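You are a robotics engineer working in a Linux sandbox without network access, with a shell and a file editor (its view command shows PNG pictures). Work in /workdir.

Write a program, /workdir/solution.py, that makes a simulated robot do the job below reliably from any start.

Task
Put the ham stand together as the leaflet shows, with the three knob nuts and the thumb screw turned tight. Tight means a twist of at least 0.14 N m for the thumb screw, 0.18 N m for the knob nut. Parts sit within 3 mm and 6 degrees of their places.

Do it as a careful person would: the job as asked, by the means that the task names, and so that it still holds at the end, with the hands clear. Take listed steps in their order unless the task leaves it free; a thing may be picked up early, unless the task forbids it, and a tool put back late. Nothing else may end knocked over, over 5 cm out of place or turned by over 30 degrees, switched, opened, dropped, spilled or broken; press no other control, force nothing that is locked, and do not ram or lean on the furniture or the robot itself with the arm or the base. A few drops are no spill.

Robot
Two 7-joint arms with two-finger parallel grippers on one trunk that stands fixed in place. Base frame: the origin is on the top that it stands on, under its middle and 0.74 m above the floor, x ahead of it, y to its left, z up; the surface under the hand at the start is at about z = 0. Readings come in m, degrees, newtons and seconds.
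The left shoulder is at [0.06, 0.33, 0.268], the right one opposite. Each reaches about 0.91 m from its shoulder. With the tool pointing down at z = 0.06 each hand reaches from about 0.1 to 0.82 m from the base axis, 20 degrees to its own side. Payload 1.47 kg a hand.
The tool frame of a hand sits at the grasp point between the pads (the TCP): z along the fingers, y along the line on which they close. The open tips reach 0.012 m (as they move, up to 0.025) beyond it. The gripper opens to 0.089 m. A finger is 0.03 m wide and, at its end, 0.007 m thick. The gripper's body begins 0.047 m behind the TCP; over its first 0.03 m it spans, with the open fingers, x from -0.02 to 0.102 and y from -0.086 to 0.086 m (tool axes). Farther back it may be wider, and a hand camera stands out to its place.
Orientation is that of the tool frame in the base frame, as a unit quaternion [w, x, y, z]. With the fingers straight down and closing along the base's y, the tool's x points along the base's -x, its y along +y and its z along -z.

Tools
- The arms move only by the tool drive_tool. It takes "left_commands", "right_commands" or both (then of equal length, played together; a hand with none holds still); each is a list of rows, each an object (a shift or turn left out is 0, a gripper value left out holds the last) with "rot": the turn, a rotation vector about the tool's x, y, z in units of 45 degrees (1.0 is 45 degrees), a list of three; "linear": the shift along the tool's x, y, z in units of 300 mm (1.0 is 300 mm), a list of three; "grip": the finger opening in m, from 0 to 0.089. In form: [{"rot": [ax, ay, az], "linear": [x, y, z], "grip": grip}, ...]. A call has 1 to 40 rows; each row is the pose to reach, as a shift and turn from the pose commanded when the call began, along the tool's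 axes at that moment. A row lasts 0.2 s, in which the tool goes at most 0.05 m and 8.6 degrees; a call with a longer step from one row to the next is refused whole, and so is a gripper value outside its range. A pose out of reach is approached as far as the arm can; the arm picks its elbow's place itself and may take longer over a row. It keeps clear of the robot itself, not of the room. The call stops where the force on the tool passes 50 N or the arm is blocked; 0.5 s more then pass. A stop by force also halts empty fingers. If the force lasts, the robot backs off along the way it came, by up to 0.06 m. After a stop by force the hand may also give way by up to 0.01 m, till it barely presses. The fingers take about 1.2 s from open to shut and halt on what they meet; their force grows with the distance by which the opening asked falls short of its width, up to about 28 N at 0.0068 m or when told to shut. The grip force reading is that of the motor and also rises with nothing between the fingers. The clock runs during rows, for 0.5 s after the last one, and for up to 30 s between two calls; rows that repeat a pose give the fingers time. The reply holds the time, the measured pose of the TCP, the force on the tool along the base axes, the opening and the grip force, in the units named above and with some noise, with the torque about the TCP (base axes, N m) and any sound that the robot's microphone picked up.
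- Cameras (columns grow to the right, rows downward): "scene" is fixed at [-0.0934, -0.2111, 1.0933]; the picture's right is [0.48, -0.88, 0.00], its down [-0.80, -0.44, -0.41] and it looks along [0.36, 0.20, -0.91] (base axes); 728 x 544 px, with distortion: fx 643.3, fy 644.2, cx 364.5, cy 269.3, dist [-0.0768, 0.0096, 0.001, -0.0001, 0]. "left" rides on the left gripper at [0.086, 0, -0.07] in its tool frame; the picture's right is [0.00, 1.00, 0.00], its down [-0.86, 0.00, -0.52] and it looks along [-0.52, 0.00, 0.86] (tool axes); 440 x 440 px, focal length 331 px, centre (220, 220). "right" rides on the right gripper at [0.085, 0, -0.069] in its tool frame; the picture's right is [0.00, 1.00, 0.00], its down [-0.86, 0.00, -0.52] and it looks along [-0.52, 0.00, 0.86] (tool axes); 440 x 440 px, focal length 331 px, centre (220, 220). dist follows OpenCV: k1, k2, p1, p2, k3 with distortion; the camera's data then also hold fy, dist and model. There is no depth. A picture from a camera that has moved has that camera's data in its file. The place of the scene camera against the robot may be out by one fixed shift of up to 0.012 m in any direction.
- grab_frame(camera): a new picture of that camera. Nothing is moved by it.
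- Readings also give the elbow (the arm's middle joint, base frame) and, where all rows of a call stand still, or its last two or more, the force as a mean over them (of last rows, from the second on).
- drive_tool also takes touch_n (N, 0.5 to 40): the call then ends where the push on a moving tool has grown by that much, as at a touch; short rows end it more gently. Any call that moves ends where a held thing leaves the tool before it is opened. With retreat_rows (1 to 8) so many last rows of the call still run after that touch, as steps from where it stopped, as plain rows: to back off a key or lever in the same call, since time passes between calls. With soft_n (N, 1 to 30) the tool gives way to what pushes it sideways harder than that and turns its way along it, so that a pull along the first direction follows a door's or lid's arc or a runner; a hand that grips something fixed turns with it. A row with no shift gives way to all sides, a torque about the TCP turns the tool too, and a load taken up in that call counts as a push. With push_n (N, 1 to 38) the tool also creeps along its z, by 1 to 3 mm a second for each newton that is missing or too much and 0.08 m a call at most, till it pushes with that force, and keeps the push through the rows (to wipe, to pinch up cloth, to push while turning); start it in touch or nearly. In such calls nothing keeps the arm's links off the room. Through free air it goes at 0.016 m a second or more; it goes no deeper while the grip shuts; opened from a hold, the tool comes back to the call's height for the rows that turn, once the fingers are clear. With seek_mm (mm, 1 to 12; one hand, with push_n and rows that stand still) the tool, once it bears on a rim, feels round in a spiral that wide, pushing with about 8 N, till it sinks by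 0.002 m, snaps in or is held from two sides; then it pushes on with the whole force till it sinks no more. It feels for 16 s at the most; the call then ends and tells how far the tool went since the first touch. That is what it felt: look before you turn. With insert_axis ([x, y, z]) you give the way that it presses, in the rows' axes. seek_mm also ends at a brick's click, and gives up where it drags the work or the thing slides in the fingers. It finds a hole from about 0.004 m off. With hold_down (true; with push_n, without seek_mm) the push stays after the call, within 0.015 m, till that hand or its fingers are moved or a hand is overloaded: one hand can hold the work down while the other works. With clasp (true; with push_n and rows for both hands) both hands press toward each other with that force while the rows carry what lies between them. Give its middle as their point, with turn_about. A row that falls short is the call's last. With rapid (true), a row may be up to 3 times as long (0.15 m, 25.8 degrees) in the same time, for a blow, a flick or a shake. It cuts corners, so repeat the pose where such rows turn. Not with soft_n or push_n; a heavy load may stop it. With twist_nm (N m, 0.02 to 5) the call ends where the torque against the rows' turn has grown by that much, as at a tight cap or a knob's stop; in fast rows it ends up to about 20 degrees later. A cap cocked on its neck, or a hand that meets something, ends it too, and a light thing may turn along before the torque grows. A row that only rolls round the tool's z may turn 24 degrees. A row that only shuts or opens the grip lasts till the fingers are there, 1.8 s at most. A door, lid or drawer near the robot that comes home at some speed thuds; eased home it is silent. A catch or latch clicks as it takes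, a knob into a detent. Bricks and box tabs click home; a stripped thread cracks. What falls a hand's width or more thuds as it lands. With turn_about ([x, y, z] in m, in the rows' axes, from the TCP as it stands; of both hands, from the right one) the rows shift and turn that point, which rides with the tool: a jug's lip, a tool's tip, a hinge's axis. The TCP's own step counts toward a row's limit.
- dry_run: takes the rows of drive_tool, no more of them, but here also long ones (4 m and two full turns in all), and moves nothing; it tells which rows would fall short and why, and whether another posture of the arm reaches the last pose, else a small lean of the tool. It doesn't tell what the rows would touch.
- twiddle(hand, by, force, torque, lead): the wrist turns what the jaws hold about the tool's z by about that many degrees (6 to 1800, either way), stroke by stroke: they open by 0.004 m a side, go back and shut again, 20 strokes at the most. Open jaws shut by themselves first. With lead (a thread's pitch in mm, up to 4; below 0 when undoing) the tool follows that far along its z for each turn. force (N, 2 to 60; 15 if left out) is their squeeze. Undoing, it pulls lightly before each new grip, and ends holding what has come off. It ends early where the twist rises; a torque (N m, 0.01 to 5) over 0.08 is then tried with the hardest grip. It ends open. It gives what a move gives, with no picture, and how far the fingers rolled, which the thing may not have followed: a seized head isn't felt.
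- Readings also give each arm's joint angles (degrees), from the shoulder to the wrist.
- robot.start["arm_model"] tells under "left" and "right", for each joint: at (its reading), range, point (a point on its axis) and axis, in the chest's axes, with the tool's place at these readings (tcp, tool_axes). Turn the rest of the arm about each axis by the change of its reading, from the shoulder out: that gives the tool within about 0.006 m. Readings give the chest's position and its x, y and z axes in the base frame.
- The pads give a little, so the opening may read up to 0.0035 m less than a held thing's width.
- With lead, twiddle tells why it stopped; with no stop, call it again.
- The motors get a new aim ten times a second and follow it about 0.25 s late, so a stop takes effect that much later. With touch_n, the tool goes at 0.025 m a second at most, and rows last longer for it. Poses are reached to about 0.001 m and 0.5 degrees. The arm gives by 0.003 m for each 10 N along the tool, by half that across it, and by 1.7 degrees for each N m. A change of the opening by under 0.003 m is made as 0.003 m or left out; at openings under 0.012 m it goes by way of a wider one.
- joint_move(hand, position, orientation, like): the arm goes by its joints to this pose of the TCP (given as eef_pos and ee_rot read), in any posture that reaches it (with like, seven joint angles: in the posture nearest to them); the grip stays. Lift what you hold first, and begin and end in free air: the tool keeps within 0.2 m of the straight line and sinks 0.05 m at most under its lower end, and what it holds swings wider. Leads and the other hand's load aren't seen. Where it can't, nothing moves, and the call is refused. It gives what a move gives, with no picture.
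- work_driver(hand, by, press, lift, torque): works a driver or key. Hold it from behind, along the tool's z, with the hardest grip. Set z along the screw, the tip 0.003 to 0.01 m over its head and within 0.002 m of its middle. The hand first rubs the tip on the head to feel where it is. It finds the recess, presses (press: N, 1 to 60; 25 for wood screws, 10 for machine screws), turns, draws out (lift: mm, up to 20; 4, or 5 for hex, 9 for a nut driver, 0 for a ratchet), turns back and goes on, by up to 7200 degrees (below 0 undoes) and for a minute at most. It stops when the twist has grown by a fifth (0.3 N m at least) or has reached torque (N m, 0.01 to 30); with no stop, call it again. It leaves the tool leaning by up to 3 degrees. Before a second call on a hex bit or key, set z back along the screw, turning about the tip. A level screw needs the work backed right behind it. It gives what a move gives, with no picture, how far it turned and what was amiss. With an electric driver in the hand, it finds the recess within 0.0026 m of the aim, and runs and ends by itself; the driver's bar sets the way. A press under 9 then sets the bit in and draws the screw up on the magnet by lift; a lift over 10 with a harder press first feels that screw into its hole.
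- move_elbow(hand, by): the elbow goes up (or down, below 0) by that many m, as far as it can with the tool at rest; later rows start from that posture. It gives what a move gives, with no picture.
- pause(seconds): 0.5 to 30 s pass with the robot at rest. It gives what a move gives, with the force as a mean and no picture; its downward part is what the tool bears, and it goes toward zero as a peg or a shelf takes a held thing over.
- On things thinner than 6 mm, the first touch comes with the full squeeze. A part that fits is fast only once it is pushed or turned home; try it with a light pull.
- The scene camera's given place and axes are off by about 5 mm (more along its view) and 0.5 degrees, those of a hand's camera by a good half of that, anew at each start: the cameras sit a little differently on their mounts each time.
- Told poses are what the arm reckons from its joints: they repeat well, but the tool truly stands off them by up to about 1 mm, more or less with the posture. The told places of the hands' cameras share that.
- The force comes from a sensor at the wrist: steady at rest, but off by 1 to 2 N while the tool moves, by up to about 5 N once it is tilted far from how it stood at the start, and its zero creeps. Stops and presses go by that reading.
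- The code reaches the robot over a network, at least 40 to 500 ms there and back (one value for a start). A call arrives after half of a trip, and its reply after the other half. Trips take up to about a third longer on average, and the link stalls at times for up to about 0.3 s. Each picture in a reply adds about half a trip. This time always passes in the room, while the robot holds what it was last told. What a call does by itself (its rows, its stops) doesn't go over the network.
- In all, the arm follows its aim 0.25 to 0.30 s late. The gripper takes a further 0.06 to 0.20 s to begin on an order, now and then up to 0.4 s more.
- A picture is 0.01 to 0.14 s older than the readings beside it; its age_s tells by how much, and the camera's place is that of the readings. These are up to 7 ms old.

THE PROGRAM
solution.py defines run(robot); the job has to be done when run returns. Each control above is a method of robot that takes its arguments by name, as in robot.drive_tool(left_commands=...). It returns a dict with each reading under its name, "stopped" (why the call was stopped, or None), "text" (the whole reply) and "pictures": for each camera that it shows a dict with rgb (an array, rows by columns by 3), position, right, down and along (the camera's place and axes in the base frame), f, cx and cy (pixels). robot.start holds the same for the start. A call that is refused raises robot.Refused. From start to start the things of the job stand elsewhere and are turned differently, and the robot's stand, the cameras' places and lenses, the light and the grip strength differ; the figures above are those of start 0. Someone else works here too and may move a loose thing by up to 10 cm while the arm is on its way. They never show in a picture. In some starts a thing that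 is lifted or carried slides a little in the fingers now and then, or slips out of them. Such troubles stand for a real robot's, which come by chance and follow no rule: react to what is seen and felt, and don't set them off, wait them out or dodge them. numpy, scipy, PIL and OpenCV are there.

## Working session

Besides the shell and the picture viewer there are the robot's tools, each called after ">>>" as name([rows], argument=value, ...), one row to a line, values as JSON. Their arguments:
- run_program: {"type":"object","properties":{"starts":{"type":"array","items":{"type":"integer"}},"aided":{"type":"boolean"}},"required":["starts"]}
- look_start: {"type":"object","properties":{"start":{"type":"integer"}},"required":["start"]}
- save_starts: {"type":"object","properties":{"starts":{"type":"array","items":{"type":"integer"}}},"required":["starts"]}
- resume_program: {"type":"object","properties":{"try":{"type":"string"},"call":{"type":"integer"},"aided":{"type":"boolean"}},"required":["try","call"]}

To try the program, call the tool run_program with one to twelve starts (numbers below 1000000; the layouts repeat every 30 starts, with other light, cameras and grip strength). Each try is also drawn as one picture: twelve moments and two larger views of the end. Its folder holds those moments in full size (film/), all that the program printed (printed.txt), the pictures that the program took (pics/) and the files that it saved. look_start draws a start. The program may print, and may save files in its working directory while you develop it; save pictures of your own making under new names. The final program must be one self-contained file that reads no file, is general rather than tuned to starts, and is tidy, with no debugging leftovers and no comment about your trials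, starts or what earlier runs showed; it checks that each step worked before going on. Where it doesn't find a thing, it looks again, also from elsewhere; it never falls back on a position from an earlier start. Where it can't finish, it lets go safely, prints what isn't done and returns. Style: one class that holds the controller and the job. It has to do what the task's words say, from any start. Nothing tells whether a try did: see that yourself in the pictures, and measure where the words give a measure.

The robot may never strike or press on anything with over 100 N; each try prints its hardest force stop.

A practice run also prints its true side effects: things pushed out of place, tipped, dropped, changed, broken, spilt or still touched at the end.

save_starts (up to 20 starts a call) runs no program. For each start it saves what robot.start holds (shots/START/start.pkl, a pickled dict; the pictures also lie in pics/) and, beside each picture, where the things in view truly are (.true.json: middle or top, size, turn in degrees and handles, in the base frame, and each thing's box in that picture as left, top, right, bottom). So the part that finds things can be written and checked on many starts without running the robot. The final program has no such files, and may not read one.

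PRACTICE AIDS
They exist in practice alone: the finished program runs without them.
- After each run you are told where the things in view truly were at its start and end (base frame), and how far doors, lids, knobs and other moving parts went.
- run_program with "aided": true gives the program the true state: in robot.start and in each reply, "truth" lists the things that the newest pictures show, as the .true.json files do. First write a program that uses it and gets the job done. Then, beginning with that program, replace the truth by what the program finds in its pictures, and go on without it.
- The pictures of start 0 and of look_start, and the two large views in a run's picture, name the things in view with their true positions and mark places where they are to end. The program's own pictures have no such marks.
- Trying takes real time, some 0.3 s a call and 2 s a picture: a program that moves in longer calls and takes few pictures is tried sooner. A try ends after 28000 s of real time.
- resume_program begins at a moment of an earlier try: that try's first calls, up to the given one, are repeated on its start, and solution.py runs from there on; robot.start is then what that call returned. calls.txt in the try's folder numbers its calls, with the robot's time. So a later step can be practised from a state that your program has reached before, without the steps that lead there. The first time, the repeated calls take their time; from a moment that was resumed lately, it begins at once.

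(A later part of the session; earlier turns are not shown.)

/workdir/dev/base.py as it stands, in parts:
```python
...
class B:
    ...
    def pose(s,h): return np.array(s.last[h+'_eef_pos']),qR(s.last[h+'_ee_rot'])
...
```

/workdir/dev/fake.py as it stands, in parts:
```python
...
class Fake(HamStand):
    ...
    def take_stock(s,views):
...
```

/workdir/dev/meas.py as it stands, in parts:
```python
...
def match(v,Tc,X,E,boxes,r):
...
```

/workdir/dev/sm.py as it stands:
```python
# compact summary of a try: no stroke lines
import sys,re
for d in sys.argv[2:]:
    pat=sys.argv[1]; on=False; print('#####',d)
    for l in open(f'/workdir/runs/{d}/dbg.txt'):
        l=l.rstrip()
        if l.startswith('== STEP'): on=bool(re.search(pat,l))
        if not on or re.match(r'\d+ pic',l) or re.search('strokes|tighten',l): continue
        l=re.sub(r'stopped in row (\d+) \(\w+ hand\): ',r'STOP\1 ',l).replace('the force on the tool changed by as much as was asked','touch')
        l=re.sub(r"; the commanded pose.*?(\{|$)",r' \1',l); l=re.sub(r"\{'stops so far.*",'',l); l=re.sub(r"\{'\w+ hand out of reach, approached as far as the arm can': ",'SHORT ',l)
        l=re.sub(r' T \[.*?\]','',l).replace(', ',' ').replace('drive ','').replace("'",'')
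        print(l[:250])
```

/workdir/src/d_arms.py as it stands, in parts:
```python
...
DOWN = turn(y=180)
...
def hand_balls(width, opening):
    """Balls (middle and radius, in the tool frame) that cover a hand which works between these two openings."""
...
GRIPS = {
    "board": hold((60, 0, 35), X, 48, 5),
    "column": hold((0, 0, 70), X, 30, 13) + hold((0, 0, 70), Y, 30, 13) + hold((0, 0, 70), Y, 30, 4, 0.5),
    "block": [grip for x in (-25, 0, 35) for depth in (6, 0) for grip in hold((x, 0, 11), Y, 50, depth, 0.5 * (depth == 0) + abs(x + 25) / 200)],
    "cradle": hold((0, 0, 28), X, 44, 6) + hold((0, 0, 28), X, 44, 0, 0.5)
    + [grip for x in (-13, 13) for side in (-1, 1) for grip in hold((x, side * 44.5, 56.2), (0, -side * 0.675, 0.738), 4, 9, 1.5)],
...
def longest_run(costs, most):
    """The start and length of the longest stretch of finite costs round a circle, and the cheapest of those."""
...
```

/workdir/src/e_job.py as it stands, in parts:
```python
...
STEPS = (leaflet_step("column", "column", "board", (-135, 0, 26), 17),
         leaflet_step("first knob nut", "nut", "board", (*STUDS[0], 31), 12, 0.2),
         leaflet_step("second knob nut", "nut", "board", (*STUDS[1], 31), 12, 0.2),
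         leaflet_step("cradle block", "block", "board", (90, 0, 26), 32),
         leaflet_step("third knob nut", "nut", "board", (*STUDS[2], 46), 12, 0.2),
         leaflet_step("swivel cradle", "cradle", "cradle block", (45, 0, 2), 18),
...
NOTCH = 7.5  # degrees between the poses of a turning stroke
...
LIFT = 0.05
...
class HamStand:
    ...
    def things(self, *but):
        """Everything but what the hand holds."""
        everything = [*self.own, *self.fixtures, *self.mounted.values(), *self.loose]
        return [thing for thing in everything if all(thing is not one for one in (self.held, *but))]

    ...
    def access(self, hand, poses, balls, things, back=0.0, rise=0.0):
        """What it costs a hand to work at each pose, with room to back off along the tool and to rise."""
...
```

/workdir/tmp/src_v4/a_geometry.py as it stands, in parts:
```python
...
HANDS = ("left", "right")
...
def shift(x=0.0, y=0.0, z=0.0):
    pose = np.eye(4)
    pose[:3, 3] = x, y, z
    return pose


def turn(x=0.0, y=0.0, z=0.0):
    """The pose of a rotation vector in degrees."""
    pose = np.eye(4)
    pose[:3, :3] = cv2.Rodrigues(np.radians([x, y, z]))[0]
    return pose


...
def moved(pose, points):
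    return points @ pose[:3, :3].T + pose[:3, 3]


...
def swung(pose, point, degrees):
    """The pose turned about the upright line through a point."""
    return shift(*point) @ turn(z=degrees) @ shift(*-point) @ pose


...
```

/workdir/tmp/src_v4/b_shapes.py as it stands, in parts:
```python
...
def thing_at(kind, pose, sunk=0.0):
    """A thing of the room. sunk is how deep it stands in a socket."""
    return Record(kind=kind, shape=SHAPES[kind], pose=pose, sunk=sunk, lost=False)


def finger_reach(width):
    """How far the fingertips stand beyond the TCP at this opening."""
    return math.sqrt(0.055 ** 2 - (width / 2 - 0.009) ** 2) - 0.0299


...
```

```bash
cd /workdir; awk '/== STEP second/{on=1} /== STEP cradle/{on=0} on' runs/018_start119/dbg.txt | grep -v " pic \|drive tighten" | sed 's/stopped in row \([0-9]*\) ([a-z]* hand): /STOP\1 /; s/, / /g; s/drive //; s/{.stops so far.*//' | cut -c1-210 | tail -62
```

```text
140 378s joint travel<grasp l 0  [397.9 404.0 111.7] y49.1 F [-0.1 -0.1 -0.3] T [0.0 -0.01 0.0] w 0.0462 0.0 j [-13 0 152]  
   fit 19 nut  0.76/0.75 L337 [-0.3 0.1 0.0] 1.9d err [-0.5 -0.4 -0.5] yaw0 tilt 0/0
142 380s move<grasp l 3  [397.5 403.0 66.7] y47.4 F [0.1 -0.1 -0.2] T [0.0 0.02 0.0] w 0.0462 0.1 j [-6 0 154]  
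   fit 20 nut  0.76/0.76 L460 [0.3 0.2 -0.0] 0.7d err [-0.2 -0.2 -0.5] yaw-0 tilt 0/0
144 382s move<grasp l 2  [398.3 404.0 67.1] y46.9 F [0.0 -0.1 -0.1] T [0.0 0.0 0.0] w 0.0462 0.0 j [-6 0 154]  
145 384s feel<grasp l 9 {'touch_n': 6} [397.5 403.8 30.8] y46.4 F [-0.1 0.0 -0.2] T [-0.01 -0.01 0.0] w 0.0462 0.1 j [1 0 155]  
146 386s fingers<grasp l 1  [397.5 403.9 30.8] y46.4 F [-0.21 -0.11 -0.09] T [0.01 -0.02 0.0] w 0.0313 27.9 j [1 0 155]  
147 388s move<pick l 5  [397.7 403.2 81.4] y46.4 F [0.0 0.1 -0.2] T [-0.02 0.0 0.0] w 0.0313 27.6 j [-8 0 153]  
148 390s travel<set_in l 8  [289.6 203.0 121.9] y8.9 F [0.1 -0.1 -0.5] T [0.0 0.0 -0.01] w 0.0313 28.4 j [-34 16 165]  
   fit 21 nut held 0.80/0.81 L556 [-0.0 -0.0 -0.2] 0.4d err [-1.3 0.1 -0.7] yaw-1 tilt 1/1
   fit 22 board  0.79/0.79 L953 [-2.5 0.7 -0.1] 0.1d err [-2.0 -0.4 -0.5] yaw0 tilt 0/0
150 392s move<set_in l 3  [289.2 204.1 81.9] y8.9 F [-0.2 -0.1 -0.4] T [0.0 -0.03 0.0] w 0.0313 28.0 j [-27 16 169]  
   fit 23 nut held 0.81/0.81 L556 [-0.1 -0.0 -0.1] 0.2d err [-0.8 -0.3 0.3] yaw-1 tilt 0/0
   fit 24 board  0.75/0.75 L1931 [0.1 0.1 -0.0] 0.0d err [-1.9 -0.4 -0.5] yaw0 tilt 0/0
152 394s move<set_in l 2  [288.0 203.7 76.4] y8.9 F [-0.2 0.2 -0.3] T [-0.04 -0.02 -0.01] w 0.0313 27.9 j [-26 17 169]  
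   above [0.4 -0.3 15.0]
153 396s feel<set_in l 8 {'touch_n': 4} [289.3 204.1 73.5] y8.9 F [1.6 -0.5 0.6] T [-0.02 -0.11 0.0] w 0.0313 27.8 j [-26 17 170] STOP5 the force on the tool changed by as much as was asked; the commanded pose 
   above [-0.1 1.0 12.1]
154 402s set_in l 3 {'push_n': 10 'seek_mm': 3} [289.1 204.4 69.4] y9.3 F [-0.38 0.17 7.71] T [-0.03 -0.07 -0.01] w 0.0313 28.0 j [-24 17 169] STOP3 it sank and bears again or is held from two sides {'the left 
   above [-0.6 0.6 8.0]
155 404s set_in l 6 {'push_n': 3} [289.1 204.4 69.3] y-20.6 F [-1.5 -0.1 3.4] T [0.03 -0.04 0.02] w 0.0313 28.2 j [-24 11 169]  
   above [-0.6 0.6 7.9]
156 405s fingers<release l 1  [289.1 204.4 68.0] y-20.7 F [-0.61 -0.08 0.76] T [-0.01 -0.04 0.0] w 0.0432 0.1 j [-23 11 169]  
157 407s move<release l 5  [290.3 203.6 148.5] y-20.7 F [-0.2 -0.2 -0.3] T [0.02 -0.02 -0.01] w 0.0432 0.0 j [-37 10 163]  
   fit 25 board  0.80/0.79 L1115 [1.2 0.1 0.3] 0.3d err [-0.7 -0.3 -0.2] yaw1 tilt 0/0
   fit 26 nut  0.81/0.83 L358 [0.3 -0.1 0.4] 10.1d err [-0.8 0.3 0.3] yaw2 tilt 0/0
   misfit second knob nut [0.0 0.2 8.3] 47.5 True
159 412s travel<park l 14  [382.7 520.7 245.4] y35.5 F [0.0 0.0 -0.2] T [-0.01 -0.01 0.0] w 0.0432 0.1 j [-19 -15 133]  
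160 415s travel<park l 13  [97.7 797.8 310.4] y88.2 F [-0.2 0.1 -0.1] T [-0.02 -0.03 0.0] w 0.0432 0.0 j [-3 -44 105]  
161 417s joint travel<park l 0  [98.7 798.9 310.6] y87.7 F [-0.1 -0.2 0.0] T [0.01 -0.01 0.0] w 0.0432 0.1 j [-2 -17 105]  
162 421s travel<park l 13  [-361.5 681.9 349.9] y140.1 F [-0.1 -0.1 -0.4] T [0.0 -0.01 0.0] w 0.0432 0.0 j [20 -46 78]  
163 422s joint travel<park l 0  [-361.4 683.2 350.1] y140.1 F [-0.1 -0.2 -0.1] T [0.01 -0.01 -0.01] w 0.0432 0.1 j [15 -4 77]  
164 428s travel<screw_down r 19  [320.6 -828.9 324.5] y-76.0 F [-0.3 -0.1 -0.2] T [0.02 -0.04 0.02] w 0.0428 0.1 j [19 29 78]  
165 429s joint travel<screw_down r 0  [319.8 -828.8 324.1] y-76.2 F [0.0 0.1 0.1] T [-0.01 0.0 0.01] w 0.0428 0.1 j [18 0 79]  
166 434s travel<screw_down r 18  [623.9 -221.8 296.6] y-15.9 F [0.3 0.6 0.2] T [-0.08 0.05 0.0] w 0.0428 0.1 j [22 29 80]  
167 435s joint travel<screw_down r 0  [623.3 -222.8 299.3] y-15.9 F [-0.4 0.3 -0.2] T [-0.04 -0.06 0.01] w 0.0428 0.1 j [20 0 80]  
168 440s travel<screw_down r 18  [290.0 206.0 112.2] y29.9 F [-0.4 0.4 0.3] T [-0.05 -0.06 0.0] w 0.0428 0.1 j [30 21 98]  
   fit 27 board  0.81/0.81 L1166 [-0.8 -0.5 -0.9] 0.1d err [-1.5 -0.8 -1.1] yaw0 tilt 0/0
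170 441s move<screw_down r 2  [288.8 203.7 89.3] y29.9 F [0.0 0.1 -0.2] T [-0.01 0.0 0.01] w 0.0428 0.0 j [32 20 100]  
171 444s feel<screw_down r 7 {'touch_n': 6} [288.2 203.5 61.3] y29.9 F [-0.3 0.1 -0.1] T [-0.01 -0.05 0.02] w 0.0428 0.1 j [34 20 101]  
172 457s strokes<screw_down r 40 {'twist_nm': 0.22} [288.2 204.1 61.0] y30.2 F [-0.2 0.3 -0.1] T [-0.03 -0.03 0.02] w 0.0394 0.0 j [34 18 100]  
173 472s strokes<screw_down r 40 {'twist_nm': 0.22} [288.1 203.8 61.5] y30.0 F [-0.6 0.3 -0.2] T [-0.04 -0.08 0.01] w 0.0391 0.1 j [34 18 100]  
174 488s strokes<screw_down r 40 {'twist_nm': 0.22} [288.1 204.2 61.4] y30.3 F [-0.6 0.3 -0.2] T [-0.05 -0.09 0.01] w 0.0391 0.0 j [34 18 100]  
175 503s strokes<screw_down r 40 {'twist_nm': 0.22} [288.8 203.5 61.9] y30.0 F [0.1 0.5 -0.4] T [-0.07 0.01 0.01] w 0.0391 0.0 j [34 18 100]  
176 517s strokes<screw_down r 40 {'twist_nm': 0.22} [288.6 203.5 60.7] y29.8 F [0.3 -0.1 -0.1] T [0.02 0.02 0.0] w 0.0391 0.0 j [34 18 100]  
177 530s strokes<screw_down r 40 {'twist_nm': 0.22} [287.5 203.9 62.1] y30.0 F [0.0 0.1 0.0] T [-0.02 0.0 0.01] w 0.0391 0.0 j [34 18 101]  
178 545s strokes<screw_down r 40 {'twist_nm': 0.22} [288.8 204.2 61.1] y30.0 F [-0.4 0.1 0.0] T [0.01 -0.06 0.01] w 0.0391 0.1 j [34 18 100]  
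179 560s strokes<screw_down r 40 {'twist_nm': 0.22} [288.2 203.3 61.5] y29.9 F [-0.3 -0.1 0.0] T [0.02 -0.05 0.01] w 0.0391 0.0 j [34 19 100]  
180 574s strokes<screw_down r 40 {'twist_nm': 0.22} [288.1 204.2 61.4] y30.0 F [-0.1 0.2 0.1] T [-0.02 -0.01 0.02] w 0.0391 0.0 j [34 19 101]  
181 589s strokes<screw_down r 40 {'twist_nm': 0.22} [288.7 203.7 61.8] y30.0 F [-0.1 0.1 -0.1] T [-0.01 -0.01 0.0] w 0.0391 0.0 j [34 19 101]  
182 603s strokes<screw_down r 40 {'twist_nm': 0.22} [288.0 203.6 61.3] y29.9 F [0.0 0.3 -0.3] T [-0.04 0.0 0.02] w 0.0384 0.0 j [34 17 100]  
183 617s strokes<screw_down r 40 {'twist_nm': 0.22} [288.4 203.7 61.1] y30.1 F [0.3 0.0 -0.5] T [0.01 0.03 0.01] w 0.0391 0.1 j [34 18 101]  
184 632s strokes<screw_down r 40 {'twist_nm': 0.22} [287.6 203.9 61.8] y30.0 F [0.0 0.5 0.1] T [-0.07 0.0 0.01] w 0.0388 0.2 j [34 18 100]  
185 633s fingers<tighten r 1  [287.7 203.7 61.7] y29.7 F [0.2 0.34 0.13] T [-0.05 0.04 0.01] w 0.0388 0.0 j [34 18 100]  
186 634s move<tighten r 2  [288.9 204.1 61.6] y30.1 F [-0.2 0.6 0.1] T [-0.1 -0.03 0.01] w 0.0388 0.0 j [34 18 100]  
187 636s fingers<tighten r 1  [288.7 204.3 61.7] y30.1 F [-0.28 0.96 0.28] T [0.09 0.05 -0.09] w 0.0313 28.1 j [34 18 100]  
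   TW True [0.11 0.15 0.1 0.4 0.38 0.48]
194 645s fingers<screw_down r 1  [288.8 203.9 61.6] y15.3 F [-0.26 0.01 0.03] T [0.0 -0.03 0.02] w 0.0428 0.1 j [34 15 101]  
195 646s move<screw_down r 4  [288.5 203.5 112.0] y15.3 F [0.1 0.2 -0.1] T [-0.03 0.01 0.01] w 0.0428 0.0 j [29 16 99]  
   fit 28 board  0.76/0.76 L1030 [-3.2 -0.3 0.4] 0.2d err [-1.6 -1.0 -0.8] yaw0 tilt 0/0
   fit 29 nut  0.78/0.79 L421 [1.8 -0.1 1.3] 4.1d err [0.4 -0.8 0.8] yaw-1 tilt 1/0
   misfit second knob nut [-0.0 1.7 1.3] 99.5 True
```

```bash
cd /workdir; python3 - <<'P'
import re,glob
for s in (90,91,92,94,95,96,97,98,101,108,115,119):
    out=[];prev=0
    for l in open(f'runs/018_start{s}/dbg.txt'):
        m=re.match(r'\d+ (\d+)s',l)
        if l.startswith('== STEP') and out and out[-1]!='\n   ': out.append('\n   ')
        if 'strokes<' in l:
            n=re.search(r'down (\w) (\d+)',l); st=re.search(r'stopped in row (\d+)',l)
            out.append(f"{n[1]}{n[2]}"+(f"!{st[1]}" if st else '')+('' if not st or 'twist' in l.split('stopped in')[1] or 'torque' in l.split('stopped in')[1] else '?'))
        if l.startswith('   TW'): 
            v=eval(l[l.index('['):]); out.append(f"[{'T' if 'True' in l else 'F'}{max(v):.2f}/{len(v)}]")
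    print(s,' '.join(out).rstrip())
P
grep -h "strokes<" runs/018_start90/dbg.txt | grep stopped | head -5 | cut -c1-400
```

```text
90 r40 r40 r40 r40 r40 r40 r40 r40!15 [T0.34/3] 
    r40!28 [F0.03/24] r40 r40 r40 r40 r40 r40 r40 r40 r40 r40!4 [T0.46/3] 
    r32 r32 r32!9 [F0.04/24] r32 r32 r32 r32 r32!20 [T0.28/5] 
    r32!4 [F0.04/24] r32!5 [F0.04/24] r32!25 [F0.04/24] r32 r32!8 [F0.04/24] r32 r32 r32 r32 r32!4 [T0.46/5]
91 l40 l40!6 [F0.03/24] l40 l40!36 [F0.03/24] l40!6 [F0.03/24] l40 l40 l40!36 [F0.13/24] l40 l40!4 [T0.27/6] 
    r40 r40 r40 r40 r40 r40 r40 r40 r40!5 [T0.43/7] 
    l32!7 [F0.03/24] l32 l32 l32 l32 l32 l32 l32!19 [T0.47/4] 
    r32!6 [F0.05/24] r32 r32 r32 r32 r32 r32 r32!22 [T0.52/3]
92 r40 r40 r40!6 [F0.03/24] r40 r40!36 [F0.03/24] r40 r40 r40 r40!5 [T0.34/6] 
    l40 l40 l40 l40 l40 l40 l40 l40 l40!13 [T0.30/6] 
    l32 l32 l32 l32 l32 l32!8 [F0.04/24] l32!12 [F0.05/24] l32 l32 l32!19 [T0.47/3] 
    l32 l32 l32 l32 l32 l32 l32 l32 l32 l32 l32 l32!5 [T0.56/7]
94 r40!6 [F0.04/24] r40 r40 r40 r40 r40 r40 r40 r40!6 [T0.32/5] 
    r40 r40 r40 r40 r40 r40 r40 r40 r40 r40 r40 r40!5 [T0.41/3] 
    l32 l32 l32 l32 l32 l32 l32 l32 l32 l32!6 [T0.28/6] 
    r32 r32 r32 r32 r32 r32 r32 r32 r32!3 [T0.42/11]
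95 l40 l40 l40 l40 l40 l40 l40 l40 l40!20 [T0.37/6] 
    r32 r32 r32 r32 r32 r32 r32 r32!5 [T0.35/3] 
    l32 l32 l32 l32 l32 l32!12 [F0.05/24] l32 l32!8
96 l40 l40 l40 l40 l40 l40 l40 l40 l40!4 [T0.32/7] 
    r32 r32!15 [F0.01/24] r32!9 [F0.01/24] r32!15 [F0.02/24] r32 r32 r32 r32 r32!14 [T0.27/6] 
    l32
97 r40 r40 r40 r40 r40!11 [F0.04/24] r40 r40!12 [F0.04/24] r40!12 [F0.04/24] r40 r40!2 [T0.33/8] 
    l40 l40 l40 l40 l40 l40 l40 l40 l40!5 [T0.35/3] 
    l32 l32 l32 l32 l32 l32 l32 l32!6 [T0.42/8] 
    l32 l32 l32 l32!24 [F0.02/24] l32!3 [F0.01/24] l32 l32
98 r40 r40 r40 r40 r40 r40 r40 r40 r40!6 [T0.26/6] 
    r40 r40 r40 r40 r40 r40 r40 r40 r40!14 [T0.31/4] 
    r32!7 [F0.06/24] r32 r32 r32 r32 r32 r32 r32!19 [T0.33/10] 
    r32!5 [F0.06/24] r32!8 [F0.05/24] r32 r32 r32 r32 r32 r32!25 [T0.56/2]
101 r40 r40 r40 r40 r40 r40 r40 r40 r40!4 [T0.36/5] 
    r40 r40 r40 r40 r40 r40 r40 r40!20 [T0.45/7] 
    l32 l32 l32 l32 l32 l32 l32 l32 l32 l32 l32!4 [T0.43/3] 
    r32 r32!25 [F0.03/24] r32 r32 r32 r32 r32 r32!6 [T0.40/5]
108 l40 l40 l40 l40 l40 l40 l40 l40!20 [T0.49/3] 
    r32!24 [F0.05/24] r32 r32 r32 r32 r32!8 [F0.05/24] r32 r32!23 [T0.30/8]
115 l40 l40 l40 l40 l40 l40 l40 l40 l40!5 [T0.40/8] 
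    r32 r32 r32 r32 r32!18 [F0.00/24] r32 r32 r32 r32 r32 r32 r32!6 [T0.39/3]
119 r40 r40 r40 r40 r40 r40!29 [F0.04/24] r40 r40 r40!4 [T0.30/4] 
    r40 r40 r40 r40 r40 r40 r40 r40 r40 r40 r40 r40 r40 [T0.48/6] 
    l32 l32 l32 l32 l32 l32 l32!6 [F0.03/24] l32 l32!5 [T0.34/8] 
    r32 r32 r32
78 217s drive strokes<screw_down r 40 {'twist_nm': 0.22} [236.2, 184.6, 62.4] y-21.7 F [1.3, -0.4, 0.7] T [-0.09, 0.04, -0.07] w 0.0307 26.1 j [27, -4, 110] stopped in row 15 (right hand): the torque grew by the amount asked 
110 270s drive strokes<screw_down r 40 {'twist_nm': 0.22} [353.6, 184.9, 62.3] y-0.9 F [0.0, 0.0, 0.1] T [-0.07, -0.02, 0.0] w 0.0303 26.3 j [35, 2, 97] stopped in row 28 (right hand): the torque grew by the amount asked 
149 431s drive strokes<screw_down r 40 {'twist_nm': 0.22} [353.1, 183.9, 61.5] y2.1 F [-2.3, -0.5, 1.0] T [-0.35, -0.13, -0.29] w 0.0303 25.6 j [35, 3, 97] stopped in row 4 (right hand): the torque grew by the amount asked 
222 585s drive strokes<screw_down r 32 {'twist_nm': 0.22} [294.1, 9.0, 77.5] y3.7 F [-0.4, -0.7, -0.2] T [0.07, -0.05, 0.01] w 0.0392 0.1 j [4, 20, 140] stopped in row 9 (right hand): the torque grew by the amount asked 
256 662s drive strokes<screw_down r 32 {'twist_nm': 0.22} [294.3, 8.6, 76.9] y117.5 F [-0.7, 1.0, -0.3] T [-0.02, -0.09, -0.1] w 0.0303 25.1 j [5, 30, 140] stopped in row 20 (right hand): the torque grew by the amount asked 
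```

```bash
cd /workdir; for s in 90 91 94 95 97 98 108 115; do echo "--- $s"; grep -v " pic \|   fit" runs/018_start$s/dbg.txt | grep -B3 "left the tool\|slipped" | sed 's/stopped in row \([0-9]*\) ([a-z]* hand): /STOP\1 /; s/, / /g; s/drive //; s/ T \[[^]]*\]//; s/ j \[[^]]*\]//; s/{.stops so far.*//' | cut -c1-190; done
```

```text
--- 90
514 1076s move<grasp r 2  [425.6 -204.7 71.1] y96.8 F [0.0 -0.4 -0.2] w 0.0181 0.0  
515 1078s feel<grasp r 9 {'touch_n': 6} [424.6 -205.2 35.8] y97.3 F [0.2 -0.3 -0.3] w 0.0181 0.1  
516 1080s fingers<grasp r 1  [424.6 -205.2 35.9] y97.3 F [0.11 -0.29 -0.07] w 0.003 24.0  
517 1082s move<pick r 5  [425.0 -205.7 85.8] y97.3 F [0.1 -0.4 -0.6] w 0.0 21.8 STOP5 the held thing left the tool 
518 1083s move<pick r 4  [424.8 -205.7 48.2] y97.3 F [0.2 -0.6 0.1] w 0.0 21.6  
!! TROUBLE the right hand fell short of a pose: STOP5 the held thing left the tool; the commanded pose is now the measured one
--- 91
42 91s feel<grasp l 8 {'touch_n': 6} [414.0 -16.6 81.0] y-2.1 F [-0.3 -0.4 -0.2] w 0.0461 0.1  
43 92s fingers<grasp l 1  [413.9 -16.7 81.0] y-2.1 F [-0.43 -0.23 -0.02] w 0.03 28.3  
44 94s move<pick l 5  [413.1 -17.0 131.6] y-2.1 F [-0.4 -0.2 -1.8] w 0.03 28.2  
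45 95s travel<set_in l 13  [360.0 -65.2 165.2] y-31.4 F [-0.1 -0.3 -0.1] w 0.0187 0.0 STOP5 the held thing left the tool 
!! TROUBLE the column slipped out of the fingers
--- 94
283 768s move<grasp r 2  [461.0 -39.5 86.0] y60.2 F [-0.1 -0.1 0.2] w 0.0595 0.0  
284 770s feel<grasp r 9 {'touch_n': 6} [460.9 -38.6 50.5] y59.7 F [0.0 -0.3 0.2] w 0.0595 0.0  
285 772s fingers<grasp r 1  [460.9 -38.6 50.6] y59.7 F [0.01 -0.1 0.37] w 0.0442 27.7  
286 773s move<pick r 5  [460.6 -38.6 100.4] y59.7 F [0.1 -0.1 0.0] w 0.0323 0.0 STOP5 the held thing left the tool 
!! TROUBLE the cradle slipped out of the fingers
--
433 1083s feel<grasp r 9 {'touch_n': 6} [427.7 -198.1 35.7] y-82.5 F [0.0 -0.1 0.2] w 0.0182 0.1  
434 1084s fingers<grasp r 1  [427.6 -198.1 35.7] y-82.3 F [0.1 -0.06 0.07] w 0.0029 25.3  
435 1086s move<pick r 5  [427.7 -197.8 85.5] y-82.3 F [0.1 -0.1 -0.8] w 0.0029 24.9  
436 1088s travel<set_in r 16  [418.7 -102.0 164.1] y-58.2 F [-0.1 -0.1 0.2] w 0.0 21.2 STOP6 the held thing left the tool {'heard': 'thud'}
437 1090s travel<set_in r 4  [427.9 -197.8 159.5] y-82.1 F [0.0 0.1 -0.3] w 0.0 21.1  
!! TROUBLE the right hand fell short of a pose: STOP6 the held thing left the tool; the commanded pose is now the measured one
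--- 95
52 114s feel<grasp l 8 {'touch_n': 6} [70.0 583.4 90.9] y106.4 F [0.0 0.0 0.2] w 0.0465 0.0  
53 116s fingers<grasp l 1  [70.1 583.3 90.7] y106.4 F [0.09 -0.03 0.38] w 0.0299 25.0  
54 117s move<pick l 5  [70.2 582.8 141.3] y106.4 F [0.1 -0.1 -1.9] w 0.0299 24.6  
55 120s travel<set_in l 17  [146.8 557.1 280.1] y102.9 F [-0.1 -0.1 -0.1] w 0.0184 0.1 STOP7 the held thing left the tool {'heard': 'thud'}
!! TROUBLE the column slipped out of the fingers
--
316 780s feel<grasp r 9 {'touch_n': 6} [344.4 -237.5 51.7] y150.2 F [-0.1 -0.4 -0.3] w 0.0596 0.2  
317 781s fingers<grasp r 1  [344.3 -237.5 51.6] y150.2 F [-0.15 -0.4 -0.17] w 0.0439 25.0  
318 783s move<pick r 5  [344.1 -237.6 101.9] y150.2 F [0.4 -0.7 -1.8] w 0.0439 24.6  
319 785s travel<set_in r 10  [355.6 -104.3 127.8] y163.7 F [0.0 -0.7 0.2] w 0.0329 0.1 STOP5 the held thing left the tool 
!! TROUBLE the cradle slipped out of the fingers
--
348 844s feel<grasp r 9 {'touch_n': 6} [429.4 -278.9 51.4] y60.3 F [0.3 -0.7 0.1] w 0.06 0.2  
349 846s fingers<grasp r 1  [429.5 -278.9 51.5] y60.3 F [0.43 -0.94 0.02] w 0.0439 24.8  
350 848s move<pick r 5  [430.2 -279.0 101.7] y60.3 F [0.0 -0.6 -1.8] w 0.0439 24.9  
351 851s travel<set_in r 17  [303.2 51.4 144.6] y172.0 F [0.4 -0.4 -0.2] w 0.0331 0.0 STOP15 the held thing left the tool 
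!! TROUBLE the cradle slipped out of the fingers
--- 97
65 138s feel<grasp r 8 {'touch_n': 6} [156.4 255.4 35.6] y-10.5 F [-0.1 -0.2 0.4] w 0.0462 0.1  
66 139s fingers<grasp r 1  [156.4 255.5 35.7] y-10.8 F [0.06 -0.04 0.45] w 0.0313 28.4  
67 141s move<pick r 5  [156.5 255.1 86.1] y-10.8 F [-0.1 -0.1 0.2] w 0.0313 27.7  
68 143s travel<put_down r 11  [260.0 -69.1 89.6] y27.0 F [-0.1 -0.1 0.7] w 0.0197 0.2 STOP10 the held thing left the tool 
!! TROUBLE the nut slipped out of the fingers
--
362 790s feel<grasp r 9 {'touch_n': 6} [419.3 -308.6 50.5] y12.5 F [-0.2 -0.1 -0.5] w 0.0592 0.0  
363 791s fingers<grasp r 1  [419.3 -308.6 50.5] y12.5 F [-0.1 -0.03 -0.47] w 0.0439 28.0  
364 793s move<pick r 5  [418.4 -308.4 100.4] y12.5 F [0.1 -0.4 -2.1] w 0.0439 27.8  
365 795s travel<set_in r 11  [339.1 -29.1 137.8] y2.8 F [-0.2 0.0 -0.6] w 0.0333 0.2 STOP9 the held thing left the tool 
!! TROUBLE the cradle slipped out of the fingers
--
391 837s move<grasp r 2  [431.1 -97.5 86.0] y59.5 F [0.1 0.2 -0.2] w 0.0595 0.0  
392 840s feel<grasp r 9 {'touch_n': 6} [430.7 -100.3 50.6] y60.0 F [0.0 -0.2 -0.6] w 0.0595 0.1  
393 841s fingers<grasp r 1  [430.7 -100.1 50.6] y60.0 F [-0.04 0.22 -0.33] w 0.0439 28.0  
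394 842s move<pick r 5  [430.9 -100.5 100.8] y60.0 F [0.2 0.2 -0.6] w 0.0323 0.1 STOP5 the held thing left the tool 
!! TROUBLE the cradle slipped out of the fingers
--- 98
68 155s move<grasp r 2  [475.3 64.4 72.1] y25.0 F [-0.2 -0.3 0.2] w 0.0468 0.1  
69 157s feel<grasp r 9 {'touch_n': 6} [473.9 65.9 35.9] y25.1 F [-0.3 -0.3 0.4] w 0.0468 0.0  
70 159s fingers<grasp r 1  [474.0 66.0 36.2] y25.1 F [-0.21 -0.27 0.55] w 0.0313 27.3  
71 161s move<pick r 5  [473.7 65.6 86.5] y25.1 F [-0.1 0.2 -0.1] w 0.0199 0.0 STOP5 the held thing left the tool 
!! TROUBLE the nut slipped out of the fingers
--
464 1120s travel<set_in r 15  [294.0 67.8 113.0] y-0.1 F [0.2 -0.8 -0.5] w 0.0027 25.6  
465 1121s joint travel<set_in r 0  [293.6 67.4 112.0] y-0.0 F [0.5 -0.9 -0.6] w 0.0027 25.8  
467 1123s move<set_in r 3  [294.9 67.9 70.5] y-0.6 F [0.2 -0.7 0.0] w 0.0 6.4  
469 1125s move<set_in r 2  [294.9 67.9 71.4] y-0.6 F [0.2 -0.5 0.4] w 0.0 22.5 STOP1 the held thing left the tool 
470 1126s move<set_in r 1  [294.9 68.1 70.4] y-0.6 F [0.0 -0.7 0.2] w 0.0 23.1  
!! TROUBLE the right hand fell short of a pose: STOP1 the held thing left the tool; the commanded pose is now the measured one
--- 108
101 204s feel<grasp l 8 {'touch_n': 6} [88.9 173.7 34.0] y-83.8 F [-0.3 0.3 0.0] w 0.0467 0.1  
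102 206s fingers<grasp l 1  [88.9 173.7 33.9] y-83.8 F [-0.29 0.2 0.12] w 0.0304 23.2  
103 207s move<pick l 5  [88.6 174.1 83.8] y-83.8 F [0.0 0.3 -0.2] w 0.0304 23.1  
104 209s travel<put_down l 16  [196.3 159.0 182.2] y-57.0 F [-0.4 0.1 0.2] w 0.0195 0.0 STOP8 the held thing left the tool {'heard': 'thud'}
!! TROUBLE the nut slipped out of the fingers
--- 115
515 1086s move<grasp l 2  [105.3 -124.6 85.9] y-64.8 F [-0.3 -0.5 -1.1] w 0.0475 0.1  
516 1088s feel<grasp l 9 {'touch_n': 6} [104.8 -125.2 50.6] y-64.4 F [-0.1 -0.3 -0.9] w 0.0475 0.1  
517 1089s fingers<grasp l 1  [104.8 -125.3 50.7] y-64.4 F [-0.19 -0.42 -0.87] w 0.0319 19.5  
518 1091s move<pick l 5  [104.8 -124.7 100.9] y-64.4 F [-0.2 -0.5 -1.1] w 0.0209 0.1 STOP5 the held thing left the tool 
!! TROUBLE the screw slipped out of the fingers
```

```bash
cd /workdir; python3 dev/sm.py 'square' 018_start94 | grep -v "travel<park" | cut -c1-220 | tail -42; python3 dev/sm.py 'cradle block' 018_start108 | cut -c1-220 | tail -42
```

```text
324 841s fingers<grasp l 1  [254.8 475.0 125.9] y-0.5 F [-0.53 0.42 0.52] w 0.0221 27.7 j [-40 -2 168]
325 844s feel<pick l 8 {touch_n: 12} [254.8 475.2 156.0] y-0.5 F [-0.4 0.5 -0.4] w 0.0221 28.0 j [-44 -2 165]
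326 845s move<pick l 5  [254.6 475.2 206.0] y-0.5 F [-0.4 0.5 -0.5] w 0.0221 28.1 j [-47 -2 158]
327 849s travel<set_in l 15  [292.3 235.2 283.4] y-90.2 F [-0.4 0.4 -0.5] w 0.0221 27.9 j [-48 12 146]
   fit 69 arm held 0.79/0.85 L605 [0.0 1.9 -2.8] 0.2d err [-1.1 1.6 -2.0] yaw-0 tilt 1/1
   fit 70 board  0.98/0.98 L588 [-0.7 -0.0 -0.0] 0.1d err [-0.5 -0.1 -0.2] yaw-0 tilt 0/0
   fit 71 column  0.88/0.88 L717 [0.6 -0.4 0.0] 0.5d err [-0.3 -0.4 0.5] yaw0 tilt 0/0
329 850s move<set_in l 3  [293.5 232.7 243.8] y-89.5 F [-0.4 0.5 -0.4] w 0.0221 28.1 j [-47 14 152]
   fit 72 arm held 0.84/0.85 L641 [0.0 -0.0 0.1] 0.1d err [-1.0 2.5 -1.5] yaw0 tilt 0/0
   fit 73 board  0.97/0.97 L1241 [0.1 0.1 0.1] 0.0d err [-0.4 0.0 -0.2] yaw-0 tilt 0/0
   fit 74 column  0.85/0.85 L1493 [0.0 0.2 -0.0] 0.1d err [-0.3 -0.1 0.5] yaw0 tilt 0/0
331 852s move<set_in l 2  [294.6 233.0 239.0] y-90.0 F [-0.5 0.4 -0.4] w 0.0221 27.7 j [-47 14 152]
   above [0.5 0.5 83.2]
332 854s feel<set_in l 8 {touch_n: 6} [293.5 233.6 234.2] y-90.0 F [-0.6 0.8 0.9] w 0.0221 28.2 j [-47 13 153] STOP8 touch 
   above [0.5 -0.4 78.4]
333 872s set_in l 3 {push_n: 10 seek_mm: 3} [293.2 230.9 232.5] y-88.5 F [-0.85 0.91 7.32] w 0.0221 27.4 j [-47 13 154]  {the left tool went since the first touch: [-0.0004 -0.0024 -0.0017]}
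   above [2.3 0.8 76.7]
334 873s move<set_in l 2  [292.6 230.7 251.3] y-89.7 F [-0.6 0.5 -0.6] w 0.0221 28.2 j [-47 12 150]
!! TROUBLE the square arm did not go in
== STEP square arm after call 334
335 874s travel<set_in l 2  [293.9 232.6 286.0] y-89.7 F [-0.5 0.5 -0.6] w 0.0221 27.8 j [-47 11 144]
   fit 75 arm held 0.71/0.84 L648 [-0.0 -1.7 1.6] 2.6d err [-1.1 1.2 -1.7] yaw0 tilt 3/3
   fit 76 board  0.97/0.97 L617 [-0.1 -0.2 0.1] 0.0d err [-0.5 -0.1 -0.1] yaw-0 tilt 0/0
   fit 77 column  0.87/0.86 L693 [-0.0 -0.1 -0.0] 0.1d err [-0.4 -0.3 0.6] yaw0 tilt 0/0
337 876s move<set_in l 3  [293.7 232.4 241.9] y-90.2 F [-0.5 0.5 -0.4] w 0.0221 27.9 j [-46 14 151]
   fit 78 arm held 0.86/0.86 L662 [0.0 0.1 -0.0] 0.2d err [-1.0 2.4 -1.7] yaw-0 tilt 0/0
   fit 79 board  0.97/0.97 L1251 [0.0 -0.0 0.0] 0.0d err [-0.5 -0.2 -0.1] yaw-0 tilt 0/0
   fit 80 column  0.86/0.86 L1488 [0.0 0.1 -0.1] 0.1d err [-0.3 -0.2 0.5] yaw0 tilt 0/0
339 878s move<set_in l 2  [293.9 230.8 237.2] y-90.2 F [-0.5 0.4 -0.7] w 0.0221 28.6 j [-46 14 152]
   above [0.6 0.4 83.1]
340 880s feel<set_in l 8 {touch_n: 6} [293.3 232.1 228.6] y-89.7 F [-0.9 1.5 -0.8] w 0.0221 28.4 j [-45 14 153]
   above [-1.7 -0.6 74.5]
341 883s feel<set_in l 16 {touch_n: 6} [293.9 231.8 184.1] y-89.7 F [-0.3 2.0 -0.5] w 0.0221 27.5 j [-43 16 159] STOP12 touch 
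   above [-0.9 0.4 30.0]
342 887s set_in l 3 {push_n: 10 seek_mm: 3} [294.0 234.1 152.4] y-90.3 F [-1.25 3.54 3.25] w 0.0221 28.2 j [-41 15 163] STOP3 it sank and bears again or is held from two sides {the left tool went since the first touch: [
   above [0.3 -0.9 -1.7]
343 889s fingers<release l 1  [294.0 234.1 152.3] y-90.3 F [-0.49 0.37 0.3] w 0.0346 0.0 j [-41 15 163]
344 890s move<release l 6  [294.6 230.9 232.8] y-90.3 F [-0.6 0.4 0.1] w 0.0346 0.0 j [-45 13 152]
   fit 81 board  0.98/0.98 L681 [0.3 0.2 0.1] 0.0d err [-0.2 0.0 -0.0] yaw-0 tilt 0/0
   fit 82 column  0.86/0.87 L809 [-0.0 0.0 -0.1] 0.2d err [-0.1 -0.0 0.4] yaw-0 tilt 0/0
   fit 83 arm  0.87/0.88 L274 [-0.1 0.1 -0.4] 0.3d err [-0.3 0.0 0.1] yaw-0 tilt 0/0
   misfit square arm [0.0 -0.1 -0.3] -0.1 True
355 806s travel<grasp r 7  [237.4 -65.7 112.5] y10.4 F [0.4 -0.1 -0.7] w 0.0664 0.0 j [-19 1 157]
   fit 57 block  0.89/0.89 L784 [-0.1 0.1 0.1] 0.1d err [-0.2 0.4 0.1] yaw-0 tilt 0/0
357 808s move<grasp r 3  [237.4 -64.3 68.7] y10.9 F [0.4 -0.2 -0.7] w 0.0664 0.2 j [-11 1 159]
   fit 58 block  0.88/0.88 L938 [0.1 0.2 -0.1] 0.0d err [-0.2 0.6 -0.0] yaw-0 tilt 0/0
359 809s move<grasp r 2  [237.3 -64.3 69.5] y10.9 F [0.4 -0.1 -0.7] w 0.0664 0.1 j [-11 1 159]
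360 812s feel<grasp r 9 {touch_n: 6} [236.8 -65.3 33.8] y10.4 F [0.5 -0.3 -0.6] w 0.0664 0.0 j [-3 1 160]
361 813s fingers<grasp r 1  [236.9 -65.3 33.9] y10.4 F [0.45 -0.28 -0.29] w 0.0499 22.9 j [-4 1 160]
362 815s move<pick r 5  [237.6 -65.0 83.8] y10.4 F [0.5 -0.4 -1.9] w 0.0499 23.0 j [-14 2 158]
363 818s travel<set_in r 14  [293.3 131.2 140.7] y99.5 F [0.5 -0.3 -1.9] w 0.0499 22.7 j [15 2 113]
   fit 59 block held 0.64/0.90 L946 [-0.1 0.2 -3.2] 4.4d err [0.1 0.2 -0.3] yaw0 tilt 4/4
   fit 60 board  0.96/0.96 L751 [0.7 -0.3 0.5] 0.0d err [0.5 0.7 0.0] yaw-0 tilt 1/0
365 820s move<set_in r 3  [294.0 130.9 102.2] y100.0 F [0.3 -0.1 -1.8] w 0.0499 22.9 j [21 -1 111]
   fit 61 block held 0.90/0.90 L1079 [-0.0 0.0 -0.0] 0.0d err [-0.0 0.1 -0.1] yaw-0 tilt 1/1
   fit 62 board  0.94/0.94 L1470 [-0.0 -0.1 0.2] 0.0d err [0.4 0.7 0.3] yaw-0 tilt 1/0
367 822s move<set_in r 2  [294.9 132.4 96.3] y99.5 F [0.4 -0.2 -1.8] w 0.0499 23.4 j [22 -1 111]
   above [-0.4 -0.2 34.7]
368 823s feel<set_in r 8 {touch_n: 6} [295.0 132.4 93.5] y99.5 F [0.3 -0.5 -0.7] w 0.0499 23.1 j [22 -1 111] STOP7 touch 
   above [-0.6 0.1 31.8]
369 832s set_in r 3 {push_n: 10 seek_mm: 3} [292.7 131.9 62.6] y98.9 F [0.38 -1.13 4.35] w 0.0499 22.3 j [26 -1 109] STOP3 it sank and bears again or is held from two sides {the right tool went since the first touch: [-0
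   above [1.9 -1.6 2.8]
370 834s move<set_in r 3  [292.6 132.0 112.1] y98.9 F [0.5 -0.3 -2.1] w 0.0499 22.9 j [22 0 107]
!! TROUBLE the cradle block did not go in
== STEP cradle block after call 370
371 834s travel<set_in r 2  [295.0 132.0 143.5] y99.7 F [0.4 -0.2 -1.7] w 0.0499 23.1 j [18 1 108]
   fit 63 block held 0.65/0.92 L1011 [-0.1 0.4 -3.0] 3.9d err [-0.1 0.5 0.3] yaw-0 tilt 4/4
   fit 64 board  0.97/0.97 L733 [-0.4 0.0 -0.1] 0.0d err [0.0 0.7 0.1] yaw-0 tilt 1/0
373 836s move<set_in r 3  [293.6 133.2 102.1] y99.7 F [0.2 -0.2 -2.3] w 0.0499 22.4 j [23 1 107]
   fit 65 block held 0.90/0.90 L1045 [-0.0 0.0 -0.0] 0.1d err [-0.2 0.1 0.6] yaw-0 tilt 1/1
   fit 66 board  0.93/0.93 L1396 [0.2 -0.1 0.1] 0.0d err [0.2 0.6 0.2] yaw-0 tilt 1/0
375 838s move<set_in r 2  [294.6 132.8 98.1] y99.8 F [0.2 -0.1 -1.9] w 0.0499 23.3 j [24 1 107]
   above [0.4 -0.1 35.3]
376 840s feel<set_in r 8 {touch_n: 6} [293.2 133.3 90.1] y99.5 F [0.4 -0.2 -1.9] w 0.0499 22.6 j [24 1 108]
   above [-0.2 -0.9 27.4]
377 842s feel<set_in r 6 {touch_n: 6} [294.2 133.2 66.5] y99.7 F [0.2 -0.1 -2.0] w 0.0499 23.0 j [27 1 108]
   above [0.2 0.2 3.9]
378 844s feel<set_in r 8 {touch_n: 6} [294.0 133.6 62.8] y99.7 F [0.5 -0.2 -1.1] w 0.0499 23.6 j [27 1 108] STOP7 touch 
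   above [-0.6 0.1 -0.0]
379 845s fingers<release r 1  [294.0 133.6 62.8] y99.7 F [0.36 -0.25 -0.87] w 0.0624 0.2 j [27 1 108]
380 847s move<release r 5  [292.9 144.8 141.7] y99.7 F [0.1 -0.1 -0.9] w 0.0624 0.1 j [22 2 102]
   fit 67 board  0.94/0.94 L831 [-0.3 0.0 -0.1] 0.1d err [-0.1 0.6 0.1] yaw-0 tilt 1/0
   fit 68 block  0.80/0.80 L737 [0.0 0.9 0.3] 0.4d err [-1.1 0.8 0.5] yaw0 tilt 0/0
   misfit cradle block [-0.9 0.2 0.3] -0.1 True
```

```bash
cd /workdir; cat > dev/a1.py <<'P'
__name__='x'; exec(open('/workdir/dev/fake.py').read())
for n in eval(sys.argv[1]):
    if n in (9,17,19,21): continue
    f=Fake(n); f.take_stock([]); stand={'board':f.mounted['board']}; around=[t for t in f.things(*f.mounted.values()) if t.kind!='column']
    for step in STEPS:
        seat=stand[step.on].pose@step.seat
        if step.twist:
            grip=GRIPS[step.kind][0]; things=[*around,*stand.values()]; o=[]; best0=0
            for hand in HANDS:
                r=[]
                for pitch in (0,10,-10,20,-20,30,-30):
                    lowest=shift(*moved(seat,grip.point))@DOWN@turn(y=pitch)@shift(z=0.005-0.012*abs(math.tan(math.radians(pitch)))-finger_reach(grip.width))
                    poses=np.array([swung(lowest,seat[:3,3],-yaw) for yaw in np.arange(0,360,NOTCH)])
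                    costs=f.access(hand,poses,hand_balls(grip.width,grip.width+.012),things,rise=LIFT)
                    l=longest_run(np.where(costs<1.2,costs,np.inf),22)[1]; r.append('%3d'%max(0,(l-1)*NOTCH))
                    if pitch==0: best0=max(best0,(l-1)*NOTCH)
                o.append(hand[0]+' '+' '.join(r))
            if best0<100: print(n,step.name[:6],np.round(seat[:2,3],3),'r %.3f'%min(np.linalg.norm(seat[:2,3]-a.shoulder[:2]) for a in f.arms.values()),' | '.join(o),flush=True)
        stand[step.name]=thing_at(step.kind,seat)
P
export OMP_NUM_THREADS=1 OPENBLAS_NUM_THREADS=1; python3 dev/a1.py 'range(30)'
```

```text
0 first  [0.233 0.183] r 0.227 l   0   0   0   0   0  22  30 | r  75  90  97  82  82  37  37
0 second [0.353 0.183] r 0.328 l  67  30  90  37 127  37 142 | r  75  82  97  90 127  75  82
1 first  [ 0.18  -0.136] r 0.228 l  67  97  97  90  90  37  37 | r   0   0   0  22  22  22  22
1 second [ 0.299 -0.132] r 0.311 l  67  82  97  90 127  90 142 | r  67  45  97  52 127  45 142
2 first  [0.223 0.19 ] r 0.215 l   0   0   0   0   0  15  22 | r  67  97  90  82  75  37  37
2 second [0.343 0.193] r 0.314 l  67  37  97  45 127  37 150 | r  67  75  97  82 120  75  82
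3 first  [0.252 0.209] r 0.227 l   0   0   0   0   0  15  15 | r  75  97  97  82  67  37  37
3 second [0.372 0.207] r 0.335 l  67  30  97  37 127  30 142 | r  75  75  97  82  90  67  75
4 first  [0.234 0.233] r 0.199 l   0   0   0   0   0   0   0 | r  75  90  97  52  45  30  30
4 second [0.354 0.233] r 0.310 l  60  22  90  30 127  22 142 | r  75  75  90  75  82  67  67
5 first  [0.212 0.351] r 0.154 l   0   0   0   0   0   0   0 | r   7   0   0   0   0   0   0
5 second [0.332 0.357] r 0.273 l  60  15  97  15 127   7 142 | r   0   0   0   7   7  22  22
6 first  [0.201 0.412] r 0.163 l   0   0   0   0   0   0   0 | r   0   0   0   0   0   0   0
6 second [0.321 0.41 ] r 0.273 l  60  22  90  30 120  30 150 | r   0   0   0   0   0   7   7
7 first  [0.226 0.295] r 0.169 l   0   0   0   0   0   0   0 | r  75  15  15  22  15   7   7
7 second [0.346 0.295] r 0.288 l  60  15  90  15 127  15 150 | r  60  37  37  45  45  45  45
8 first  [0.234 0.184] r 0.227 l   0   0   0   0   0  22  30 | r  75  97  90  90  82  45  45
8 second [0.354 0.184] r 0.328 l  60  30  90  37 127  37 142 | r  75  75  90  90 127  75  82
10 first  [0.229 0.191] r 0.218 l   0   0   0   0   0  15  22 | r  75  90  97  82  75  37  37
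10 second [0.349 0.191] r 0.320 l  60  30  90  37 127  37 142 | r  75  82  97  90 127  75  82
11 first  [0.164 0.217] r 0.153 l   0   0   0   0   0   0   0 | r  67  22  22  30  30  30  30
11 second [0.283 0.206] r 0.255 l   0  30  90  30 120  30 150 | r  67  82  97  97 127  97 105
12 first  [0.227 0.286] r 0.173 l   0   0   0   0   0   0   0 | r  75  30  30  30  22   7   7
12 second [0.347 0.285] r 0.291 l  60  15  90  22 127  15 150 | r  60  45  45  52  52  52  52
13 first  [0.237 0.282] r 0.183 l   0   0   0   0   0   0   0 | r  75  45  37  30  22  15  15
13 second [0.357 0.282] r 0.301 l  60  15  90  22 127  15 150 | r  60  45  45  52  52  52  52
14 first  [ 0.126 -0.15 ] r 0.192 l  60  15  52  22  45  22  45 | r   0   0   0   0   0   0   0
14 second [ 0.124 -0.03 ] r 0.307 l   7   7   7  30  30  22  22 | r   0   0   7   0  30   0  52
15 first  [0.219 0.315] r 0.159 l   0   0   0   0   0   0   0 | r  67   0   0  15   0   7   7
15 second [0.338 0.323] r 0.279 l  67  15  97  22 127  15 142 | r   0   7   7  30  30  30  30
16 first  [ 0.248 -0.145] r 0.264 l  75  97  90 120 127  45  45 | r   0   0   0  15  15  30  37
16 second [ 0.367 -0.13 ] r 0.366 l  75  75  97  82 127  90 135 | r  75  30  90  45 135  45 150
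18 first  [0.196 0.313] r 0.137 l   0   0   0   0   0   0   0 | r   0   0   0   0   0   0   0
18 second [0.315 0.328] r 0.255 l  60  15  90  15 120   7 142 | r  45   7   7  30  30  37  37
20 first  [0.246 0.298] r 0.189 l   0   0   0   0   0   0   0 | r  67  97  37  30  15   7   7
20 second [0.366 0.301] r 0.308 l  67  22  97  22 127  22 150 | r  60  22  22  30  30  30  30
22 first  [ 0.289 -0.085] r 0.336 l  75  60  97  75 127  75 142 | r  67  60  90  67 127  67 142
22 second [ 0.171 -0.069] r 0.284 l  75  90  37  97  60  52  60 | r  60  67  15  60  22   7  30
23 first  [0.212 0.05 ] r 0.319 l  60  90  82  67  45  60  37 | r  75  90  90 105  67  75  75
23 second [0.331 0.035] r 0.401 l  75  45  90  52 127  52 142 | r  75  67  97  82 127  82 142
24 first  [0.234 0.184] r 0.227 l   0   0   0   0   0  22  30 | r  75  90  97  82  82  37  37
24 second [0.354 0.183] r 0.328 l  60  30  90  37 127  37 142 | r  75  75  90  90 127  75  82
25 first  [0.176 0.391] r 0.131 l   0   0   0   0   0   0   0 | r   0   0   0   0   0   0   0
25 second [0.295 0.411] r 0.248 l   0  15  90  22 127  15 142 | r   0   0   0   0   0   0   0
26 first  [0.273 0.05 ] r 0.352 l  67  52  97  60 127  52 142 | r  67  82  97  90 127  82 127
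26 second [0.156 0.077] r 0.271 l  60  30   7   7   0   0   0 | r  67  97  67  75  82  30  30
27 first  [0.185 0.334] r 0.124 l   0   0   0   0   0   0   0 | r   0   0   0   0   0   0   0
27 second [0.305 0.333] r 0.244 l   0   7  90   7 120   0 150 | r   0  15  15  37  37  45  45
28 first  [ 0.474 -0.09 ] r 0.478 l  75  60  97  67 127  60  67 | r  75  45  97  60 135  60 150
28 second [ 0.354 -0.088] r 0.380 l  75  97  75  97  30  82  22 | r  75  90  67  75  37  52  30
29 first  [0.171 0.219] r 0.157 l   0   0   0   0   0   0   0 | r  67  30  30  30  30  30  30
29 second [0.291 0.207] r 0.261 l  60  30  90  30 120  22 142 | r  67  82  97  97 127  90  97
```

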